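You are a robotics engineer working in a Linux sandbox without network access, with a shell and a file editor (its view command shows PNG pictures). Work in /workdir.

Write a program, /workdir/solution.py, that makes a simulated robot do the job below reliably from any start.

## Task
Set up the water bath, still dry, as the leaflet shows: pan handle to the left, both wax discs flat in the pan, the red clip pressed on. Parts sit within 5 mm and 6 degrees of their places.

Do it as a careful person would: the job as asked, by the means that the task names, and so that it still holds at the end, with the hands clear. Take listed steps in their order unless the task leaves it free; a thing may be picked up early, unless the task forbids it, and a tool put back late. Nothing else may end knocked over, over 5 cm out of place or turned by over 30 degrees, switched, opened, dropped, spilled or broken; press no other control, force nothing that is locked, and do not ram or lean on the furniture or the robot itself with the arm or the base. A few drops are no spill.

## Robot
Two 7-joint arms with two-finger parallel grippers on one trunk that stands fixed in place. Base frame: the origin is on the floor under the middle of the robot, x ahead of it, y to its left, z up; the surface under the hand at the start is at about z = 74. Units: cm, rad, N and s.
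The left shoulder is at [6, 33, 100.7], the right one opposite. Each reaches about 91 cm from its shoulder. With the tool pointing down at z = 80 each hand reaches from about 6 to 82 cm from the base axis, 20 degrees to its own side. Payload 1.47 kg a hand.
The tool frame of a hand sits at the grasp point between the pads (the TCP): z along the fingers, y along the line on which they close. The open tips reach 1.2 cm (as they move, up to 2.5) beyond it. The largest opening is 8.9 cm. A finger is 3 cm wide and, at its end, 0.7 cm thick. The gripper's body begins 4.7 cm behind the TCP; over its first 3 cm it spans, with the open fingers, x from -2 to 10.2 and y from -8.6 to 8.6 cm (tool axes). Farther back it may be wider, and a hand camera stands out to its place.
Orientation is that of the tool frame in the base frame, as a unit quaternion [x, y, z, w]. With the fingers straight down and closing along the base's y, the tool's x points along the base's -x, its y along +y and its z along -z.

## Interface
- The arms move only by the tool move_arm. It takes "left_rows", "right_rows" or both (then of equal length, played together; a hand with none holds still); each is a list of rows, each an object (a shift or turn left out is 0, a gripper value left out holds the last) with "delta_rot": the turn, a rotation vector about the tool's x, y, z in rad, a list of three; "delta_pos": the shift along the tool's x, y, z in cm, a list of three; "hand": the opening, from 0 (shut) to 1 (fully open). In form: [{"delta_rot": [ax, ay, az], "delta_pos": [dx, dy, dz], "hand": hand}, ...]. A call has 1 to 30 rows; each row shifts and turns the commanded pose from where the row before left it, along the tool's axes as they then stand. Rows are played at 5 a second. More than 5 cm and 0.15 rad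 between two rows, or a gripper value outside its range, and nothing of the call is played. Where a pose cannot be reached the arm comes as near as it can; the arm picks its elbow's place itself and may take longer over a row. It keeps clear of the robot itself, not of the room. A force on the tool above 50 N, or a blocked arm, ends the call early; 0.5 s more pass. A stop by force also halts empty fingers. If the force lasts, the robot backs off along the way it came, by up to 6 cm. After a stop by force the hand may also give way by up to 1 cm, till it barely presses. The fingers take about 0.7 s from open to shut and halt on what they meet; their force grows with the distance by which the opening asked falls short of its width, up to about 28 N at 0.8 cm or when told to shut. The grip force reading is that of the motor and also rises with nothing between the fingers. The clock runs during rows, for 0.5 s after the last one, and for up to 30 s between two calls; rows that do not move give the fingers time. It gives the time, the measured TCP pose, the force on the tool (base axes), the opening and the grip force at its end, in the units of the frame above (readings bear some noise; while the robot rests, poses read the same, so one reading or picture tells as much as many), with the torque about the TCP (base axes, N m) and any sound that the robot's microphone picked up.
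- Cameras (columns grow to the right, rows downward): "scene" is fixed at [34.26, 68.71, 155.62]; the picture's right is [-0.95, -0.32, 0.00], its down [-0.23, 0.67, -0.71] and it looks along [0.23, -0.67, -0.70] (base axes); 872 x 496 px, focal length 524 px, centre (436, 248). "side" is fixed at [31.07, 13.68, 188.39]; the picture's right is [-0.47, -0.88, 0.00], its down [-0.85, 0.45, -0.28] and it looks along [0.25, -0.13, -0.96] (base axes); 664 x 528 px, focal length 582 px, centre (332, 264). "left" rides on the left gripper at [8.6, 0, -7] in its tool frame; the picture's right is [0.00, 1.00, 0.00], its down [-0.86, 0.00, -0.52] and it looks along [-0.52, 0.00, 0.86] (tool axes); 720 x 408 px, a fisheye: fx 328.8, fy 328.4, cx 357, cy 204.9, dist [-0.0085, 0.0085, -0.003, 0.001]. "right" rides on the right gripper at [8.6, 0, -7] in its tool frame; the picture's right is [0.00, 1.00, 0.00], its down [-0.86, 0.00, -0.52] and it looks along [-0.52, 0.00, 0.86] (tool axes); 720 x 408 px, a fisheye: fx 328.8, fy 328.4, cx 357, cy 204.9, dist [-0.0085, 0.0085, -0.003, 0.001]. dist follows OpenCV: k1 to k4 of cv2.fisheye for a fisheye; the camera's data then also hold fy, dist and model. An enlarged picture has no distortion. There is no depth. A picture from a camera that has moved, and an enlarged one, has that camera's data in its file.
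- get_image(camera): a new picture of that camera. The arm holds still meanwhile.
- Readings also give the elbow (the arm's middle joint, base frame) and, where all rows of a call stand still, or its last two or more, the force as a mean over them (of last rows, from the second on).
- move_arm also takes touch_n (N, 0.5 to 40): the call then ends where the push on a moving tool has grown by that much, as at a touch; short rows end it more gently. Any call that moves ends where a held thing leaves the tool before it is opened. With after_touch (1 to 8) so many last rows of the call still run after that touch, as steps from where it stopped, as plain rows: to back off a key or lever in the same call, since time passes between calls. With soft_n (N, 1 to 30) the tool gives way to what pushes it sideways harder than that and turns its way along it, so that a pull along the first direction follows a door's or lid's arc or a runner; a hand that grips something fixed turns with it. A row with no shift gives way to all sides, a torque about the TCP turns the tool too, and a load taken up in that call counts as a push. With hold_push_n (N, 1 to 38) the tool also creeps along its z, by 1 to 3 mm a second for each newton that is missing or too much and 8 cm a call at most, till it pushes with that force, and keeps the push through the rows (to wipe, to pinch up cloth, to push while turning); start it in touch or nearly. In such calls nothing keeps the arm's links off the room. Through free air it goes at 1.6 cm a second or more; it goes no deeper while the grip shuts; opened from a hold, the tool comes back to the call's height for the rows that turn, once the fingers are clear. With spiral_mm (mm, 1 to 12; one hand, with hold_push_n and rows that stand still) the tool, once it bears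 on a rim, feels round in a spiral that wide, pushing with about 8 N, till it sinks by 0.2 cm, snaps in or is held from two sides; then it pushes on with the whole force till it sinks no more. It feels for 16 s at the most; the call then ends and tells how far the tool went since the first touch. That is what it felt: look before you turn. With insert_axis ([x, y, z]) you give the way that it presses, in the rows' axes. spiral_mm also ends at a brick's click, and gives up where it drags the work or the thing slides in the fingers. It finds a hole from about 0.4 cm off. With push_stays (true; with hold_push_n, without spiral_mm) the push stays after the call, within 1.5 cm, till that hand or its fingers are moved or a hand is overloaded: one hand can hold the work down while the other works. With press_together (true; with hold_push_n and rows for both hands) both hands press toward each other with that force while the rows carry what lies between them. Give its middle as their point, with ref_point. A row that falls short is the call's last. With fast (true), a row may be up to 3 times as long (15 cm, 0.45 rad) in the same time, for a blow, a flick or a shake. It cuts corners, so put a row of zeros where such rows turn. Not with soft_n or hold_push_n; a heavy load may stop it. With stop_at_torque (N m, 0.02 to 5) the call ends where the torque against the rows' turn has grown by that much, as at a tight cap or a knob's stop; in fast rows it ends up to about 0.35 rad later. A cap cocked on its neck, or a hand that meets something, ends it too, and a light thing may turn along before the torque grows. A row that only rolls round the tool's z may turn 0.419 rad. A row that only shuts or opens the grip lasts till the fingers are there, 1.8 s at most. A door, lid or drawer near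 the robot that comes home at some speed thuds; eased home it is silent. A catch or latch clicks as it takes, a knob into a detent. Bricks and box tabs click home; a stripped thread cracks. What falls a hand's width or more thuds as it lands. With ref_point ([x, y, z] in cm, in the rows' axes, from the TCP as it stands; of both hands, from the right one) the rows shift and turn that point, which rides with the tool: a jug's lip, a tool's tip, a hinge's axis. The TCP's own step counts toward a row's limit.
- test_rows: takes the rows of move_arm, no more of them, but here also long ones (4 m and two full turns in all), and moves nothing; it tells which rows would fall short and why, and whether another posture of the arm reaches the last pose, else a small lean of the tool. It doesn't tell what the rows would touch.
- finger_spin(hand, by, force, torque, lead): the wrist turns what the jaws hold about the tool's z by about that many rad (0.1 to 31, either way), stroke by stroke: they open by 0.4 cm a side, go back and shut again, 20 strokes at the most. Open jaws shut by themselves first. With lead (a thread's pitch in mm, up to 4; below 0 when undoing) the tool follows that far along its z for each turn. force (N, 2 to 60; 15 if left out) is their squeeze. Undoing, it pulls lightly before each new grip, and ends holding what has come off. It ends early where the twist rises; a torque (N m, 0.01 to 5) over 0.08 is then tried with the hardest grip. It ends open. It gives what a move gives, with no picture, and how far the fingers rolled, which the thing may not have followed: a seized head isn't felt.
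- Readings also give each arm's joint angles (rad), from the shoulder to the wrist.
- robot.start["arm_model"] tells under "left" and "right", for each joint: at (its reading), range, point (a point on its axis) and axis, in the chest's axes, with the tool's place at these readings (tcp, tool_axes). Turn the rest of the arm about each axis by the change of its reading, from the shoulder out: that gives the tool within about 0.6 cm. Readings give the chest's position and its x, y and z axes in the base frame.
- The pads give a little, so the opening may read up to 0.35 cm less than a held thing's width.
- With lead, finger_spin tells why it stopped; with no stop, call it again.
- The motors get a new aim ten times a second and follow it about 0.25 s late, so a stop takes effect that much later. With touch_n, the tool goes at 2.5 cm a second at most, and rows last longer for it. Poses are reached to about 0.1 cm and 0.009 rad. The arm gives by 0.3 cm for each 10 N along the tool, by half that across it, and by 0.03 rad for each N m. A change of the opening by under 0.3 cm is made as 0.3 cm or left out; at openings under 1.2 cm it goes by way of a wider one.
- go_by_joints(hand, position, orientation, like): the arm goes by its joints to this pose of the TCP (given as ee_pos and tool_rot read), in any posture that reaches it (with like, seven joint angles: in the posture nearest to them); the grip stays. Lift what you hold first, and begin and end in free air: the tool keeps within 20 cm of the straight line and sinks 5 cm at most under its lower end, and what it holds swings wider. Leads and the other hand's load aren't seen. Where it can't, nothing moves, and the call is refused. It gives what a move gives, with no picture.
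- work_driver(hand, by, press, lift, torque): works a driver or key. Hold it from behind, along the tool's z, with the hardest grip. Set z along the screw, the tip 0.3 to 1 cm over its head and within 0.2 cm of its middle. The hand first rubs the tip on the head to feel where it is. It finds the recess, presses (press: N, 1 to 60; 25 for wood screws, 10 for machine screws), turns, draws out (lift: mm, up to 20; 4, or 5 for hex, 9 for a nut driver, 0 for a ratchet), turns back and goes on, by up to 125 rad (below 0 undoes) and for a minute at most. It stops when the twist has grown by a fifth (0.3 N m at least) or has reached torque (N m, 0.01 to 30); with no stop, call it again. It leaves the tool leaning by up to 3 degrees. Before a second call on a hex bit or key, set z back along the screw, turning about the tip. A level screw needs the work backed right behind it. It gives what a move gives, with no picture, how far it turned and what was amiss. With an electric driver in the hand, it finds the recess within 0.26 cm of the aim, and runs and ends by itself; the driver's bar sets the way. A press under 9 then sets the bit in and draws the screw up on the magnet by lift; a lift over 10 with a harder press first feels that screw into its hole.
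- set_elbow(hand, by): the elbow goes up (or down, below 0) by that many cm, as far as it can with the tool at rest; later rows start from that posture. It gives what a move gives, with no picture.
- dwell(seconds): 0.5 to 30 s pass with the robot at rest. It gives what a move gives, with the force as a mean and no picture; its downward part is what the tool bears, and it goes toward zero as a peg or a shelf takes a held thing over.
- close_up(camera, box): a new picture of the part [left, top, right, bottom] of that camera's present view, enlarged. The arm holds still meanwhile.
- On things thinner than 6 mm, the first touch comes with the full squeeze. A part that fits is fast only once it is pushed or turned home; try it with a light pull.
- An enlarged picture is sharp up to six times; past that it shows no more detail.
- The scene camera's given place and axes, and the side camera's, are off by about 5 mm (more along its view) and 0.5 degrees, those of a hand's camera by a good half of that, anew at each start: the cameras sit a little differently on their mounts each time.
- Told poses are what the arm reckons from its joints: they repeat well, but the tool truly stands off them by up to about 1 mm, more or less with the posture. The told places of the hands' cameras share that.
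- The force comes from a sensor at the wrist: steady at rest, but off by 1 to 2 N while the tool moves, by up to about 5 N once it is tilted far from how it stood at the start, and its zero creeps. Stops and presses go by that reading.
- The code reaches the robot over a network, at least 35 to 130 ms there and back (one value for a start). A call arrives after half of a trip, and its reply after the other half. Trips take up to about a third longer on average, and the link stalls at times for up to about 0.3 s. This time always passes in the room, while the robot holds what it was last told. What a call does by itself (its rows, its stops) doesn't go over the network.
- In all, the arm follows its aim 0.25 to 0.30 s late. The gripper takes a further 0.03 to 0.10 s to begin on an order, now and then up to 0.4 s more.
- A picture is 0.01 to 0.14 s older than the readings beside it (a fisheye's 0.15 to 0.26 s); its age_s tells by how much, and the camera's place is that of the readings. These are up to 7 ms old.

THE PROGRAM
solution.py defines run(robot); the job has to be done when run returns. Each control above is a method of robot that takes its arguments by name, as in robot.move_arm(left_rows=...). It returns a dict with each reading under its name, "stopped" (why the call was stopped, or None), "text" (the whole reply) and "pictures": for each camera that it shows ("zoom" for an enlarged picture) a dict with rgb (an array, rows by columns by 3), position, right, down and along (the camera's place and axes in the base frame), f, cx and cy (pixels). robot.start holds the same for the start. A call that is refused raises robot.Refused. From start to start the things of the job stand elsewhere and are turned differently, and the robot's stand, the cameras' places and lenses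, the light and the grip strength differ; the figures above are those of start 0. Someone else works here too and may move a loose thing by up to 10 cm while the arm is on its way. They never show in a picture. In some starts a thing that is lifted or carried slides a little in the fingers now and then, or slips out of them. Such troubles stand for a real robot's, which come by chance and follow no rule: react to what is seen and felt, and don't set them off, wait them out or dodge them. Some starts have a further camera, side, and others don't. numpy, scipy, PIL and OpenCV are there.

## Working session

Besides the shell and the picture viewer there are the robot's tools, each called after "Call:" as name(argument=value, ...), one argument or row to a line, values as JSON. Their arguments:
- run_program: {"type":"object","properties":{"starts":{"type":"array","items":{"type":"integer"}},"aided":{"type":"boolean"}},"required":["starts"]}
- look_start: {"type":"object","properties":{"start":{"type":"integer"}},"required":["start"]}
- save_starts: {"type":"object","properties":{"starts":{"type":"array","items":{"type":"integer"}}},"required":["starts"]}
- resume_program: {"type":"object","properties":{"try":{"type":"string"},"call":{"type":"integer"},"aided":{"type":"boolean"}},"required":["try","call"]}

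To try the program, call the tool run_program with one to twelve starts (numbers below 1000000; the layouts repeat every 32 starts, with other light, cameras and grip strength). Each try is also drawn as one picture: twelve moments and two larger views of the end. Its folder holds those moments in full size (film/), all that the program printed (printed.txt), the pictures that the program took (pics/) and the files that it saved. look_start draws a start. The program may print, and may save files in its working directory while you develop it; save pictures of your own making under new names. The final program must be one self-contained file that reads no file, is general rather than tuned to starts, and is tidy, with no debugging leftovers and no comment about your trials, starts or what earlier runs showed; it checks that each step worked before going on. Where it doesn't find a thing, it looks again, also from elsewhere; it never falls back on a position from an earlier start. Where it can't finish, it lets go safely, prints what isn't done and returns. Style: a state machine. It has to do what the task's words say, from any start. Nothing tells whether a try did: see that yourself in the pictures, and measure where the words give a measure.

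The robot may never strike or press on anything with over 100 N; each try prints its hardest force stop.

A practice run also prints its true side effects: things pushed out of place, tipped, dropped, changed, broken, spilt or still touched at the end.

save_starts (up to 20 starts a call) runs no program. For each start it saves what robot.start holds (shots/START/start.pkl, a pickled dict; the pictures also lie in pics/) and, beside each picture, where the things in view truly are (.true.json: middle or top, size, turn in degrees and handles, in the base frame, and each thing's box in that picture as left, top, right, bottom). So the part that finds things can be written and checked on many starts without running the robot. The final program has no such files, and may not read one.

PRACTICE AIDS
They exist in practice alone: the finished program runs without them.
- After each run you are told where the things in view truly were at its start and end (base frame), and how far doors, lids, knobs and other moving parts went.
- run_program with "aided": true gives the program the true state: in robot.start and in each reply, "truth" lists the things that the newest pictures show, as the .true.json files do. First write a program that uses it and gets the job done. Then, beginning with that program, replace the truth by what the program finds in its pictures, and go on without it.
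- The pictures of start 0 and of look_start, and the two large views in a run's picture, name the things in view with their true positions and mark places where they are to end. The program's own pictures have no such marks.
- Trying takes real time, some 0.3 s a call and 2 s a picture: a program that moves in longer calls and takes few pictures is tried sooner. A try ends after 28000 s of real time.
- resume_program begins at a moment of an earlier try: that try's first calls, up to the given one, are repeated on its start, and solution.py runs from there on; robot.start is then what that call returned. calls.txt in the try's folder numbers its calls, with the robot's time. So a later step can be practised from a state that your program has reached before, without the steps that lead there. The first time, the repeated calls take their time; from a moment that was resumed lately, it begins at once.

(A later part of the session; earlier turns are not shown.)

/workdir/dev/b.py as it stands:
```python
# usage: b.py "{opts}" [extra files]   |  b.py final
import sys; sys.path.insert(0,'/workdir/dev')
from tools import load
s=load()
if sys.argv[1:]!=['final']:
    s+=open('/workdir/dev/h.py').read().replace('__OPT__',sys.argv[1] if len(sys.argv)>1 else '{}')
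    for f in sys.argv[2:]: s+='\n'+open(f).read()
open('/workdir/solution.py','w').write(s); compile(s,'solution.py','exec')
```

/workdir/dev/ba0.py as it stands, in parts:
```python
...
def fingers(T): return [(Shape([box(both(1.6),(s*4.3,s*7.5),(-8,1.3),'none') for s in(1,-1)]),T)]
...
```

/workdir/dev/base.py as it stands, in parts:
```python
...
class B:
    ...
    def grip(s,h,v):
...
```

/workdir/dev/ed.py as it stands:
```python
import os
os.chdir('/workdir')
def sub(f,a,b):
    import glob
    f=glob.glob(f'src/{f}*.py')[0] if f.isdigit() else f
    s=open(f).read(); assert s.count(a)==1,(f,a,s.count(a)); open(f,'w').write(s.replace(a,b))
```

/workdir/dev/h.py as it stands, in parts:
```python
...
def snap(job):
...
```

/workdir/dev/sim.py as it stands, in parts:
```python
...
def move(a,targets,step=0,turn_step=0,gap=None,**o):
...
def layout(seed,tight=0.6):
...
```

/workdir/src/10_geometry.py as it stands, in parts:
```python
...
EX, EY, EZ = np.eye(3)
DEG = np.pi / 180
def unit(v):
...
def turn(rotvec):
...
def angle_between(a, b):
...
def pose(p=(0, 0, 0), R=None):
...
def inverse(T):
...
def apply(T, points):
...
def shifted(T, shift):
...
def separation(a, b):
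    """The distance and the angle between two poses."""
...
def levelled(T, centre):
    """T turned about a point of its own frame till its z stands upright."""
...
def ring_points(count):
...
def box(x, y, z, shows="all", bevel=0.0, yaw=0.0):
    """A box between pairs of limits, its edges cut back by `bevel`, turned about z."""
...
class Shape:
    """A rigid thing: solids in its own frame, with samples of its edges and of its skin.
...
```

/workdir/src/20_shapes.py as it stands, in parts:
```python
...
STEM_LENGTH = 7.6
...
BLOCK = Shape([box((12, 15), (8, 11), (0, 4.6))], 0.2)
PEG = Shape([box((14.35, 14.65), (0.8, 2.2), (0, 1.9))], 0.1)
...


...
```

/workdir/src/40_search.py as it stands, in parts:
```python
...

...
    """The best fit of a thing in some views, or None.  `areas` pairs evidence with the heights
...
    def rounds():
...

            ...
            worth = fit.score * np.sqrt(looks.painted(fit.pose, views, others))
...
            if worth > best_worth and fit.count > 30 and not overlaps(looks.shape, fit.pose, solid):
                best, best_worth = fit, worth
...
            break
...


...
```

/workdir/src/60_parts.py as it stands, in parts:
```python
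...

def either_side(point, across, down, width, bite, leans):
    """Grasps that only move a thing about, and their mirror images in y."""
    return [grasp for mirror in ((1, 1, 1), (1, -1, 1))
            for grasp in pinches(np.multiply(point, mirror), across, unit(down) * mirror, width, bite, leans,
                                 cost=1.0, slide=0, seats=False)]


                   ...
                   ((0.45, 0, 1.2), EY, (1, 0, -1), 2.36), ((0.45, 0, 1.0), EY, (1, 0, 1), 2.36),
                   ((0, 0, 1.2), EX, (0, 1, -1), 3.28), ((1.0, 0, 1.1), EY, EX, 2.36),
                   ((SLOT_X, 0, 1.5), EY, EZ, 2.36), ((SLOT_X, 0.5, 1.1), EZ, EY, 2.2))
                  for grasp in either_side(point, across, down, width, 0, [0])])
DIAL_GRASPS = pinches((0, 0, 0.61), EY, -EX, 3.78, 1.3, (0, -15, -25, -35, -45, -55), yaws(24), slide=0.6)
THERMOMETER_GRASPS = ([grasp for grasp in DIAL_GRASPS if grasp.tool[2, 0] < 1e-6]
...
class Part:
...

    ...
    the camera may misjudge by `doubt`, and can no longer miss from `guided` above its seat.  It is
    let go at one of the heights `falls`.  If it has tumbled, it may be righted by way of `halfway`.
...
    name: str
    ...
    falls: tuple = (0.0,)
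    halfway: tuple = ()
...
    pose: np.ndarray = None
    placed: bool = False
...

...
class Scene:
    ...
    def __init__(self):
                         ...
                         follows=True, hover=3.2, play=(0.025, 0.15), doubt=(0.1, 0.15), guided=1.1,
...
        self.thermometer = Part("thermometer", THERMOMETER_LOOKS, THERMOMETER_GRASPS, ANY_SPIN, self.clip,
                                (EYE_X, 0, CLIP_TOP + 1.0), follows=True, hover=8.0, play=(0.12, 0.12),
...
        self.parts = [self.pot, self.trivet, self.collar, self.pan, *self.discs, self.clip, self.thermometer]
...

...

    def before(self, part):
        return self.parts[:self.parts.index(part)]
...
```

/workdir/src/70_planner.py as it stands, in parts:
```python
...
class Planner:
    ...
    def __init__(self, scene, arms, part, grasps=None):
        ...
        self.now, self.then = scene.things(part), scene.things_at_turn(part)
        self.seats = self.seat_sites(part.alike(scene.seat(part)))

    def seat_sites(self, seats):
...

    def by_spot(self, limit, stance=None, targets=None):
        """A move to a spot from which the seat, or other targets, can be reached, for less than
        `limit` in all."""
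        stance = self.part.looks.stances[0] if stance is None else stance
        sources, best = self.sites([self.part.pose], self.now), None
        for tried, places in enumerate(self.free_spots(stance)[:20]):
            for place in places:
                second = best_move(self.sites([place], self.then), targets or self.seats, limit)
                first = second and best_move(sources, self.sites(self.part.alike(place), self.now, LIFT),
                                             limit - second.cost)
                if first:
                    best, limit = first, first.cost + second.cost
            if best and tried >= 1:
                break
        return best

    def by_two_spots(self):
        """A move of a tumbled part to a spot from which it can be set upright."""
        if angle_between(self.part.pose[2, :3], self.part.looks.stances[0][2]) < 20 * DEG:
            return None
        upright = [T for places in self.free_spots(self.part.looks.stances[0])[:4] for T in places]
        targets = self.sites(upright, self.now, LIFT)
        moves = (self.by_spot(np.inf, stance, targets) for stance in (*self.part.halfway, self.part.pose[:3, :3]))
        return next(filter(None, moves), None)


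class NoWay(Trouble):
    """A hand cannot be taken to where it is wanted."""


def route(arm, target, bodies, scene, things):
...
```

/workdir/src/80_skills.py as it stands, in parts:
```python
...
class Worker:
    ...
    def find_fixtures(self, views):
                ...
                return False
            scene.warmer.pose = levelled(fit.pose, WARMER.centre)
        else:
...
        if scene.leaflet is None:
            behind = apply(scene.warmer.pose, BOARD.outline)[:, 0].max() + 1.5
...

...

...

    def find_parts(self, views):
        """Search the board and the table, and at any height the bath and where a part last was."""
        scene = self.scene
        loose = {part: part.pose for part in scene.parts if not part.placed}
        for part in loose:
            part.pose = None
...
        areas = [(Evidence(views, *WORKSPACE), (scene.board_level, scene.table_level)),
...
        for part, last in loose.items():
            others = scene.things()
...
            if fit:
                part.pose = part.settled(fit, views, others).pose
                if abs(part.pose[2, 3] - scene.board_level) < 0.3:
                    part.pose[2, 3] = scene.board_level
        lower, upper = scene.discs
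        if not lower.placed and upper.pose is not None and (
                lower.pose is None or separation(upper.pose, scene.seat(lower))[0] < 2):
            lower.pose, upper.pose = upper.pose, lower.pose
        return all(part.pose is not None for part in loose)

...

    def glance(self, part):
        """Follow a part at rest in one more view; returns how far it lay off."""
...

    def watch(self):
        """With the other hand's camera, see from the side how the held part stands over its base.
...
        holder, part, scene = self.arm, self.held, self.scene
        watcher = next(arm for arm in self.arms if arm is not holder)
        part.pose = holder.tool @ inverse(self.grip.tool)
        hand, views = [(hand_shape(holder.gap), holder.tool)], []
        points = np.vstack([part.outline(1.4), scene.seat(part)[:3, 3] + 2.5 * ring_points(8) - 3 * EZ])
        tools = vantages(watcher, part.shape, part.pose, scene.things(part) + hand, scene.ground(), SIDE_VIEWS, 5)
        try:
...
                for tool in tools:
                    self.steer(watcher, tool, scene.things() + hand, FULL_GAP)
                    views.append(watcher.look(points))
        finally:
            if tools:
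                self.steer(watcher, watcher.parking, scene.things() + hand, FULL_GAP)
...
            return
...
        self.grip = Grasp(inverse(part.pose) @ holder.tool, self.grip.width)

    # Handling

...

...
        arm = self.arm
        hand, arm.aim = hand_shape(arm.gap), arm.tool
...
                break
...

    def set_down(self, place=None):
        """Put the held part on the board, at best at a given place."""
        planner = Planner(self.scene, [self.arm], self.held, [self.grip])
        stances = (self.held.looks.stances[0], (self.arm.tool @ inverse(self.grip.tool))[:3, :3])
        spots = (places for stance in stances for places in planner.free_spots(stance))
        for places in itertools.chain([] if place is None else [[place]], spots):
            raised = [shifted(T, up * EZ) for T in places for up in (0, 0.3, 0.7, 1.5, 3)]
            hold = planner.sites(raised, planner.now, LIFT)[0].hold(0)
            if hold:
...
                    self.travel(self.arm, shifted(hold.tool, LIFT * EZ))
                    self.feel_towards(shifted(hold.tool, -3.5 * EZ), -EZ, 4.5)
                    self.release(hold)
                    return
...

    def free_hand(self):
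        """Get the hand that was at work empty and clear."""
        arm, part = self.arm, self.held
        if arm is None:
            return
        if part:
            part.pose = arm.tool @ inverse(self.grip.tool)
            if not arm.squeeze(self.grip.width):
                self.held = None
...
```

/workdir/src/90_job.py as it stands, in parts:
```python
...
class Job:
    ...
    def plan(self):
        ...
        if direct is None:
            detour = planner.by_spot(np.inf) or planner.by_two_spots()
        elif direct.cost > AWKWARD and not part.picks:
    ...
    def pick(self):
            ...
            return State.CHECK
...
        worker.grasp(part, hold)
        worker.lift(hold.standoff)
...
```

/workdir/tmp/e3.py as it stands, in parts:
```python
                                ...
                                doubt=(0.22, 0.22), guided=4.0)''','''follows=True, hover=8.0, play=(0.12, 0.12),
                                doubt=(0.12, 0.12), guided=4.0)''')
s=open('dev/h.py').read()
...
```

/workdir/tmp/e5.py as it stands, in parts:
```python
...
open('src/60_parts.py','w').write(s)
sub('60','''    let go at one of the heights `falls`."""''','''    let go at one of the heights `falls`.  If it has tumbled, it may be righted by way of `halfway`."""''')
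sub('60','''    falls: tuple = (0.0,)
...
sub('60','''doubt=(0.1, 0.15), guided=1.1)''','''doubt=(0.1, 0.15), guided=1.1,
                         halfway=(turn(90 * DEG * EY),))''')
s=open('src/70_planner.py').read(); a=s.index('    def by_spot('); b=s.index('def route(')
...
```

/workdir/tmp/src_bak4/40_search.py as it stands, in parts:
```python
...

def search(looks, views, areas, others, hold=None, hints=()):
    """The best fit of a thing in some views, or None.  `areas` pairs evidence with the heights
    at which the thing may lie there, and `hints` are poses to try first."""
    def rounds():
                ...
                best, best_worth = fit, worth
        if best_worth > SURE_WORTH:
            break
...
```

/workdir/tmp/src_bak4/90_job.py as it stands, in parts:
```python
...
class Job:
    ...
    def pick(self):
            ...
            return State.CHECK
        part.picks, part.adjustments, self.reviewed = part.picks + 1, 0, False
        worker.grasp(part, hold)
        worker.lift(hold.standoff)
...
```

```bash
cd /workdir && grep -n "class NoWay\|def shortest_path\|sunk" src/70_planner.py | head && cat > tmp/e2.py <<'E'
import sys; sys.path.insert(0,'dev')
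from ed import sub
# ---- stands
sub('20','''PEG = Shape([box((14.35, 14.65), (0.8, 2.2), (0, 1.9))], 0.1)
''','''PEG = Shape([box((14.35, 14.65), (0.8, 2.2), (0, 1.9))], 0.1)
ON_PEG = [pose((14.5 - SLOT_X, 1.5, 0.65))]
IN_BLOCK = [pose((13.5, 9.5, STEM_LENGTH + z)) for z in (0, 0.6, 1.2)]
''')
sub('60','''    let go at one of the heights `falls`.  If it has tumbled, it may be righted by way of `halfway`."""''',
'''    let go at one of the heights `falls`.  If it has tumbled, it may be righted by way of `halfway`.
    At first it may be on one of its `stands`; `misses` are poses at which it was sought in vain."""''')
sub('60','''    halfway: tuple = ()
''','''    halfway: tuple = ()
    stands: list = ()
    misses: list = field(default_factory=list)
''')
sub('60','''                         halfway=(turn(90 * DEG * EY),))''','''                         halfway=(turn(90 * DEG * EY),), stands=ON_PEG)''')
sub('60','''doubt=(0.12, 0.12), guided=4.0)''','''doubt=(0.12, 0.12), guided=4.0, stands=IN_BLOCK)''')
# ---- search
sub('40','''def search(looks, views, areas, others, hold=None, hints=()):
    """The best fit of a thing in some views, or None.  `areas` pairs evidence with the heights
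    at which the thing may lie there, and `hints` are poses to try first."""''',
'''def search(looks, views, areas, others, hold=None, hints=(), misses=(), sure=SURE_WORTH):
    """The best fit of a thing in some views, or None.  `areas` pairs evidence with the heights
    at which the thing may lie there, `hints` are poses to try first, and `misses` are poses to
    doubt.  The search ends early with a fit that is worth more than `sure`."""''')
sub('40','''            if worth > best_worth and fit.count''','''            worth *= 0.88 ** sum(separation(fit.pose, miss)[0] < 1 for miss in misses)
            if worth > best_worth and fit.count''')
sub('40','if best_worth > SURE_WORTH:','if best_worth > sure:')
# ---- skills
sub('80','''            scene.warmer.pose = levelled(fit.pose, WARMER.centre)
''','''            scene.warmer.pose = levelled(fit.pose, WARMER.centre)
        else:
            self.follow_board(views)
''')
old=open('src/80_skills.py').read()
a=old.index('    def find_parts('); b=old.index('    def glance(')
new='''    def follow_board(self, views):
        """If the board has been shifted, take all that stands on it to have gone along."""
        warmer = self.scene.warmer
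        fit = warmer.fit([warmer.pose], views, self.scene.things(warmer), SLIDING)
        if fit.score > GOOD_SCORE and separation(fit.pose, warmer.pose)[0] > 0.35:
            change = fit.pose @ inverse(warmer.pose)
            for part in [warmer] + self.scene.parts:
                if part.pose is not None:
                    part.pose = change @ part.pose

    def area_around(self, views, centre, half_width, top):
        """Evidence about a point, and all the heights up to `top` at which a thing may lie."""
        low = centre * [1, 1, 0] + (-half_width, -half_width, WORKSPACE[0, 2])
        high = centre * [1, 1, 0] + (half_width, half_width, top)
        return Evidence(views, low, high), np.arange(self.scene.table_level, top, 0.65)

    def find_parts(self, views):
        """Search the board and the table, and at any height the bath and where a part last was."""
        scene = self.scene
        loose = {part: part.pose for part in scene.parts if not part.placed}
        for part in loose:
            part.pose = None
        top = max(apply(T, shape.outline)[:, 2].max() for shape, T in scene.things() if shape.radius < 15)
        areas = [(Evidence(views, *WORKSPACE), (scene.board_level, scene.table_level)),
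                 self.area_around(views, scene.warmer.pose[:3, 3], 14, top + 1)]
        for part, last in loose.items():
            others = scene.things()
            hints = [scene.warmer.pose @ stand for stand in part.stands if not part.picks]
            hints += [scene.seat(part)] * scene.in_turn(part) * (part.picks > 0) + [last] * (last is not None)
            nearby = [] if last is None else [self.area_around(views, last[:3, 3], 14, scene.board_level + 6)]
            fit = search(part.looks, views, areas + nearby, others, hints=hints, misses=part.misses)
            if fit:
                part.pose = part.settled(fit, views, others).pose
                if abs(part.pose[2, 3] - scene.board_level) < 0.3:
                    part.pose[2, 3] = scene.board_level
        lower, upper = scene.discs
        if not lower.placed and upper.pose is not None and (
                lower.pose is None or separation(upper.pose, scene.seat(lower))[0] < 2):
            lower.pose, upper.pose = upper.pose, lower.pose
        return all(part.pose is not None for part in loose)

    def inspect(self, part):
        """Measure a part's pose from close by.  If it fits poorly, see whether it lies otherwise."""
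        scene, others = self.scene, self.scene.things(part)
        views = self.close_views(part)
        fit = part.settled(part.fit([part.pose], views, others), views, others)
        if fit.score < SURE_SCORE and part.base is not None:
            centre = apply(part.pose, part.shape.centre)
            area = self.area_around(views, centre, 2 * part.shape.radius + 2, centre[2] + 1)
            found = search(part.looks, views, [area], others, sure=1.0)
            found = found and part.settled(part.fit([found.pose], views, others), views, others)
            if found and found.score > fit.score + 0.06:
                fit = found
        if fit.score < GOOD_SCORE or np.nanmin(fit.scores) < GOOD_SCORE - 0.1:
            part.misses.append(part.pose)
            raise Lost(f"the {part.name} is not where it was")
        part.pose = fit.pose
        lower, upper = scene.discs
        if part is upper and lower.placed:
            starts = [lower.pose] + [shifted(lower.pose, shift) for shift in 0.5 * ring_points(6)]
            fit = lower.fit(starts, views, scene.things(lower), SHIFTING)
            if fit.score > SURE_SCORE and fit.count > 20:
                lower.pose = fit.pose

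    def close_views(self, part):
        """Close-ups of a part from two sides, by the first arm that gets there."""
        scene = self.scene
        for arm in self.arms_for(part.pose):
            views = []
            with suppress(NoWay):
                for tool in vantages(arm, part.shape, part.pose, scene.things(part), scene.ground(), TOP_VIEWS, 3):
                    self.travel(arm, tool, FULL_GAP)
                    views.append(arm.look(part.outline(1.2)))
            if views:
                return views
        raise Trouble(f"no hand can look at the {part.name} from close by")

'''
open('src/80_skills.py','w').write(old[:a]+new+old[b:])
old=open('src/80_skills.py').read()
a=old.index('    def watch('); b=old.index('    # Handling')
new='''    def watch(self):
        """With the other hand's camera, see from the side how the held part stands over its base.
        Only what shows across the lines of sight is trusted."""
        holder, part, scene = self.arm, self.held, self.scene
        watcher = next(arm for arm in self.arms if arm is not holder)
        part.pose = holder.tool @ inverse(self.grip.tool)
        hand, views = [(hand_shape(holder.gap), holder.tool)], []
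        points = np.vstack([part.outline(1.4), scene.seat(part)[:3, 3] + 2.5 * ring_points(8) - 3 * EZ])
        tools = vantages(watcher, part.shape, part.pose, scene.things(part) + hand, scene.ground(), SIDE_VIEWS, 5)
        try:
            with suppress(NoWay):
                for tool in tools:
                    self.steer(watcher, tool, scene.things() + hand, FULL_GAP)
                    views.append(watcher.look(points))
        finally:
            if tools:
                self.steer(watcher, watcher.parking, scene.things() + hand, FULL_GAP)
        fits = {thing: thing.fit([thing.pose], views, scene.things(thing) + hand, hold)
                for thing, hold in ((part, FREE), (part.base, LEVEL))}
        if min(fit.score for fit in fits.values()) < GOOD_SCORE:
            return
        sights = unit([view.eye - scene.seat(part)[:3, 3] for view in views])
        across = len(views) * np.eye(3) - sights.T @ sights
        for thing, fit in fits.items():
            shift = fit.pose[:3, 3] - thing.pose[:3, 3]
            thing.pose = shifted(fit.pose, -np.linalg.solve(np.eye(3) + 20 * across, shift))
        self.grip = Grasp(inverse(part.pose) @ holder.tool, self.grip.width)

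'''
open('src/80_skills.py','w').write(old[:a]+new+old[b:])
old=open('src/80_skills.py').read()
a=old.index('    def withdraw(')
new='''    def withdraw(self, things):
        """Rise from whatever the hand has come to, as far as there is room between some things.
        An empty hand may also draw back along its fingers."""
        arm = self.arm
        hand, arm.aim = hand_shape(arm.gap), arm.tool
        ways = [EZ] if self.held else [EZ, -arm.aim[:3, 2]]
        least, path = min(LEAST_ROOM, clearance(hand, arm.aim, things, 1) - 0.1), [arm.aim]
        while len(path) <= 10 and path[-1][2, 3] < self.scene.board_level + 24:
            steps = [shifted(path[-1], way) for way in ways]
            rooms = np.where(arm.chain.solve(steps)[1], [clearance(hand, T, things, 1) for T in steps], -np.inf)
            if rooms.max() < least:
                break
            path.append(steps[rooms.argmax()])
        arm.move(path, step=1.1)

    def set_down(self, place=None):
        """Put the held part on the board, at best at a given place."""
        planner = Planner(self.scene, [self.arm], self.held, [self.grip])
        stances = (self.held.looks.stances[0], (self.arm.tool @ inverse(self.grip.tool))[:3, :3])
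        spots = (places for stance in stances for places in planner.free_spots(stance))
        for places in itertools.chain([] if place is None else [[place]], spots):
            raised = [shifted(T, up * EZ) for T in places for up in (0, 0.3, 0.7, 1.5, 3)]
            hold = planner.sites(raised, planner.now, LIFT)[0].hold(0)
            if hold:
                with suppress(NoWay):
                    self.travel(self.arm, shifted(hold.tool, LIFT * EZ))
                    self.feel_towards(shifted(hold.tool, -3.5 * EZ), -EZ, 4.5)
                    self.release(hold)
                    return
        self.let_go()

    def free_hand(self):
        """Get the hand that was at work empty and clear."""
        arm, part = self.arm, self.held
        if arm is None:
            return
        if part:
            part.pose = arm.tool @ inverse(self.grip.tool)
            if not arm.squeeze(self.grip.width):
                self.held = None
                self.scene.let_fall(part)
            elif part.placed:
                arm.set_gap(self.grip.width + 0.7)
                self.held = part = None
        self.withdraw(self.scene.things(part))
        if self.held:
            self.set_down()

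    def let_go(self):
        """Lower what the hand holds till it touches, and open."""
        arm = self.arm
        self.feel_towards(shifted(arm.aim, (self.scene.table_level - arm.aim[2, 3]) * EZ), -EZ)
        arm.set_gap(self.grip.width + 1.0)
        self.held.pose, self.held = arm.tool @ inverse(self.grip.tool), None
        self.withdraw(self.scene.things())
'''
open('src/80_skills.py','w').write(old[:a]+new)
sub('60','''    def before(self, part):''','''    def let_fall(self, part):
        """Take a part that has left the fingers to lie on whatever was under it."""
        under = self.things(part) + self.ground()
        while part.pose[2, 3] > self.table_level and clearance(part.shape, part.pose, under, 1) > 0.5:
            part.pose = shifted(part.pose, -0.5 * EZ)

    def before(self, part):''')
sub('90','''        part.picks, part.adjustments, self.reviewed = part.picks + 1, 0, False
''','''        part.picks, part.adjustments, part.misses, self.reviewed = part.picks + 1, 0, [], False
''')
E
python3 tmp/e2.py && python3 dev/b.py "{}" && echo ok
```

```text
83:        sunk = 0.0 if self.hover else clearance(self.shape, place, self.things, 0)
85:        if sunk < -0.3 and tilt(place) < 15 * DEG:
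92:            room, length = self._way_out(hand_shape(gap), tool, way, place, sunk)
101:    def _way_out(self, hand, tool, way, place, sunk):
103:        that is taken along may be as much `sunk` into its stand as it is at first."""
110:                if carried < sunk - 0.2:
222:class NoWay(Trouble):
253:def shortest_path(grid, reached, bodies, things, floor):
ok
```

```bash
cd /workdir && cat > tmp/e3.py <<'E'
import sys; sys.path.insert(0,'dev')
from ed import sub
sub('60','''def either_side(point, across, down, width, bite, leans):
    """Grasps that only move a thing about, and their mirror images in y."""
    return [grasp for mirror in ((1, 1, 1), (1, -1, 1))
''','''def either_side(point, across, down, width, bite, leans):
    """Grasps that only move a thing about, and their mirror images in y where those differ."""
    return [grasp for mirror in ((1, 1, 1), (1, -1, 1))[:1 + bool(down[1])]
''')
sub('60','''                   ((0, 0, 1.2), EX, (0, 1, -1), 3.28), ((1.0, 0, 1.1), EY, EX, 2.36),
                   ((SLOT_X, 0, 1.5), EY, EZ, 2.36), ((SLOT_X, 0.5, 1.1), EZ, EY, 2.2))
                  for grasp in either_side(point, across, down, width, 0, [0])])
''','''                   ((0, 0, 1.2), EX, (0, 1, -1), 3.28))
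                  for grasp in either_side(point, across, down, width, 0, [0])]
               + [grasp for point, across, down, width in (
                   ((0, 0, 1.6), EX, EY, 3.28), ((SLOT_X, 0, 1.1), EZ, EY, 2.2),
                   ((0, 0, 1.2), EX, EZ, 3.28), ((SLOT_X, 0, 1.1), EY, EZ, 2.36),
                   ((0.6, 0, 1.1), EY, EX, 2.36), ((0.6, 0, 1.1), EZ, EX, 2.2))
                  for grasp in either_side(point, across, down, width, 0.65, either_way(15, 30, 45, 60))])
''')
old=open('src/70_planner.py').read()
a=old.index('    def by_spot('); b=old.index('class NoWay(')
new='''    def by_spot(self, limit, stance=None, targets=None):
        """A move to a spot from which the seat, or other targets, can be reached, for less than
        `limit` in all."""
        stance = self.part.looks.stances[0] if stance is None else stance
        best = None
        for tried, places in enumerate(self.free_spots(stance)[:20]):
            for place in places:
                first = best_move(self.sources, self.sites(self.part.alike(place), self.now, LIFT), limit)
                second = first and best_move(self.sites([place], self.then), targets or self.seats, limit - first.cost)
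                if second:
                    best, limit = first, first.cost + second.cost
            if best and tried >= 1:
                break
        return best

    def detour(self):
        """A move to a spot from which the part can go on, with the part as nearly righted as can be."""
        stances = [self.part.looks.stances[0]]
        if angle_between(self.part.pose[2, :3], stances[0][2]) > 20 * DEG:
            stances += [*self.part.halfway, self.part.pose[:3, :3]]
        better = []
        for stance in stances:
            move = self.by_spot(np.inf, stance, better and self.sites(better, self.now, LIFT))
            if move:
                return move
            better += [T for places in self.free_spots(stance)[:4] for T in places]
        return None


'''
open('src/70_planner.py','w').write(old[:a]+new+old[b:])
sub('70','''        self.seats = self.seat_sites(part.alike(scene.seat(part)))
''','''        self.sources = self.sites([part.pose], self.now)
        self.seats = self.seat_sites(part.alike(scene.seat(part)))
''')
sub('90','planner.by_spot(np.inf) or planner.by_two_spots()','planner.detour()')
E
python3 tmp/e3.py && cat > dev/simdrop.py <<'E'
# planner-only simulation of dropped parts:  simdrop.py PART first last [rmax]
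import sys; sys.path.insert(0,'/workdir/dev')
from sim import *
NAMES=dict(pot=0,trivet=1,collar=2,pan=3,lower=4,upper=5,clip=6,therm=7)
def stances(sc,p):
    if p is sc.clip: return [np.eye(3)]+CLIP_FALLS
    if p is sc.thermometer: return [turn(90*DEG*EY)]*4+[turn(np.pi*EY)]
    if p in sc.discs: return [np.eye(3)]*6+[turn(90*DEG*EY)]
    if p is sc.pan: return [np.eye(3),turn(33*DEG*-EY),turn(86*DEG*EX)@turn(20*DEG*EZ),turn(-86*DEG*EX)@turn(-20*DEG*EZ)]
    return [np.eye(3)]
def dropped(name,seed,rmax):
    job=layout(seed,2.5); sc=job.scene; rng=np.random.default_rng(seed+1000); p=sc.parts[NAMES[name]]; W=sc.warmer.pose
    for q in sc.before(p): q.pose=sc.seat(q); q.placed=True
    job.snapped=p is sc.thermometer; job.foreseen=set(sc.parts); p.picks=1
    for q in sc.after(p):
        if q.shape.radius<5: q.pose=None
    under=sc.things(p)+sc.ground()
    while True:
        S=stances(sc,p); k=rng.integers(len(S)); R=turn(rng.uniform(0,7)*EZ)@S[k]; a=rng.uniform(0,2*np.pi); c=rng.uniform(0,rmax)*np.array([np.cos(a),np.sin(a),0])
        T=W@pose(c-R@p.shape.centre*[1,1,0]+(19-(p.shape.outline@R[2]).min())*EZ,R)
        while T[2,3]>70:
            g=clearance(p.shape,T,under,3)
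            if g<0.03: break
            T=shifted(T,-g*EZ)
        foot=apply(T,p.shape.centre); foot[2]=apply(T,p.shape.outline)[:,2].min()-0.1
        if T[2,3]>72 and min(s.gap_to(apply(inverse(P),foot[None]),1) for s,P in under)<0: break
    p.pose=T; job.part=p
    return job,f'st{k} r{np.linalg.norm(c):.1f} at{c[:2].round(1)} h{foot[2]+.1-W[2,3]:.1f}'
def onedrop(arg):
    name,seed,rmax=arg; job,desc=dropped(name,seed,rmax); sc=job.scene; p=job.part; log=[]; t=time.time(); state=State.CHECK
    job.robot=NS(Refused=ZeroDivisionError)
    while state not in(State.END,State.FINISH,State.PLACE):
        try:
            new=getattr(job,state.name.lower())()
            if state is State.PLAN and new is State.PICK: log.append(f"{'' if job.to_seat else 'via'}{job.move.cost:.1f}")
            if new.name=='DRAG': log.append('drag')
            state=new
        except Trouble as e:
            log.append(f'!! {state.name} {e}'); pickle.dump(dict(snap(job),state=state.name,start=job.worker.arms[0].robot.start),open(f'tmp/drop_{name}{seed}.pkl','wb')); break
        except Exception: log.append('!! '+traceback.format_exc()[-400:]); break
    if state is State.FINISH: log.append('!! gave up')
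    return f'{name} {seed} {time.time()-t:.0f}s {desc} '+' '.join(log)
if __name__=='__main__':
    from multiprocessing import Pool
    seeds=[int(x) for x in sys.argv[2].split(',') if x] if ',' in sys.argv[2] else range(int(sys.argv[2]),int(sys.argv[3]))
    with Pool(os.cpu_count(),maxtasksperchild=1) as P:
        for l in P.imap_unordered(onedrop,[(sys.argv[1],s,float(sys.argv[4]) if len(sys.argv)>4 else 24) for s in seeds]): print(l,flush=True)
E
timeout 570 python3 dev/simdrop.py clip 0 48 22
```

```text
(no output)
```

```bash
ps aux | grep -v grep | grep python; cd /workdir; ls; wc -l src/*.py; cat dev/simdrop.py
```

```text
dev
pics
runs
shots
solution.py
src
start0
tmp
    19 src/00_head.py
   295 src/10_geometry.py
   117 src/20_shapes.py
   185 src/30_edges.py
   245 src/40_search.py
   220 src/50_arm.py
   255 src/60_parts.py
   315 src/70_planner.py
   371 src/80_skills.py
   281 src/90_job.py
  2303 total
# planner-only simulation of dropped parts:  simdrop.py PART first last [rmax]
import sys; sys.path.insert(0,'/workdir/dev')
from sim import *
NAMES=dict(pot=0,trivet=1,collar=2,pan=3,lower=4,upper=5,clip=6,therm=7)
def stances(sc,p):
    if p is sc.clip: return [np.eye(3)]+CLIP_FALLS
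    if p is sc.thermometer: return [turn(90*DEG*EY)]*4+[turn(np.pi*EY)]
    if p in sc.discs: return [np.eye(3)]*6+[turn(90*DEG*EY)]
    if p is sc.pan: return [np.eye(3),turn(33*DEG*-EY),turn(86*DEG*EX)@turn(20*DEG*EZ),turn(-86*DEG*EX)@turn(-20*DEG*EZ)]
    return [np.eye(3)]
def dropped(name,seed,rmax):
    job=layout(seed,2.5); sc=job.scene; rng=np.random.default_rng(seed+1000); p=sc.parts[NAMES[name]]; W=sc.warmer.pose
    for q in sc.before(p): q.pose=sc.seat(q); q.placed=True
    job.snapped=p is sc.thermometer; job.foreseen=set(sc.parts); p.picks=1
    for q in sc.after(p):
        if q.shape.radius<5: q.pose=None
    under=sc.things(p)+sc.ground()
    while True:
        S=stances(sc,p); k=rng.integers(len(S)); R=turn(rng.uniform(0,7)*EZ)@S[k]; a=rng.uniform(0,2*np.pi); c=rng.uniform(0,rmax)*np.array([np.cos(a),np.sin(a),0])
        T=W@pose(c-R@p.shape.centre*[1,1,0]+(19-(p.shape.outline@R[2]).min())*EZ,R)
        while T[2,3]>70:
            g=clearance(p.shape,T,under,3)
            if g<0.03: break
            T=shifted(T,-g*EZ)
        foot=apply(T,p.shape.centre); foot[2]=apply(T,p.shape.outline)[:,2].min()-0.1
        if T[2,3]>72 and min(s.gap_to(apply(inverse(P),foot[None]),1) for s,P in under)<0: break
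    p.pose=T; job.part=p
    return job,f'st{k} r{np.linalg.norm(c):.1f} at{c[:2].round(1)} h{foot[2]+.1-W[2,3]:.1f}'
def onedrop(arg):
    name,seed,rmax=arg; job,desc=dropped(name,seed,rmax); sc=job.scene; p=job.part; log=[]; t=time.time(); state=State.CHECK
    job.robot=NS(Refused=ZeroDivisionError)
    while state not in(State.END,State.FINISH,State.PLACE):
        try:
            new=getattr(job,state.name.lower())()
            if state is State.PLAN and new is State.PICK: log.append(f"{'' if job.to_seat else 'via'}{job.move.cost:.1f}")
            if new.name=='DRAG': log.append('drag')
            state=new
        except Trouble as e:
            log.append(f'!! {state.name} {e}'); pickle.dump(dict(snap(job),state=state.name,start=job.worker.arms[0].robot.start),open(f'tmp/drop_{name}{seed}.pkl','wb')); break
        except Exception: log.append('!! '+traceback.format_exc()[-400:]); break
    if state is State.FINISH: log.append('!! gave up')
    return f'{name} {seed} {time.time()-t:.0f}s {desc} '+' '.join(log)
if __name__=='__main__':
    from multiprocessing import Pool
    seeds=[int(x) for x in sys.argv[2].split(',') if x] if ',' in sys.argv[2] else range(int(sys.argv[2]),int(sys.argv[3]))
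    with Pool(os.cpu_count(),maxtasksperchild=1) as P:
        for l in P.imap_unordered(onedrop,[(sys.argv[1],s,float(sys.argv[4]) if len(sys.argv)>4 else 24) for s in seeds]): print(l,flush=True)
```

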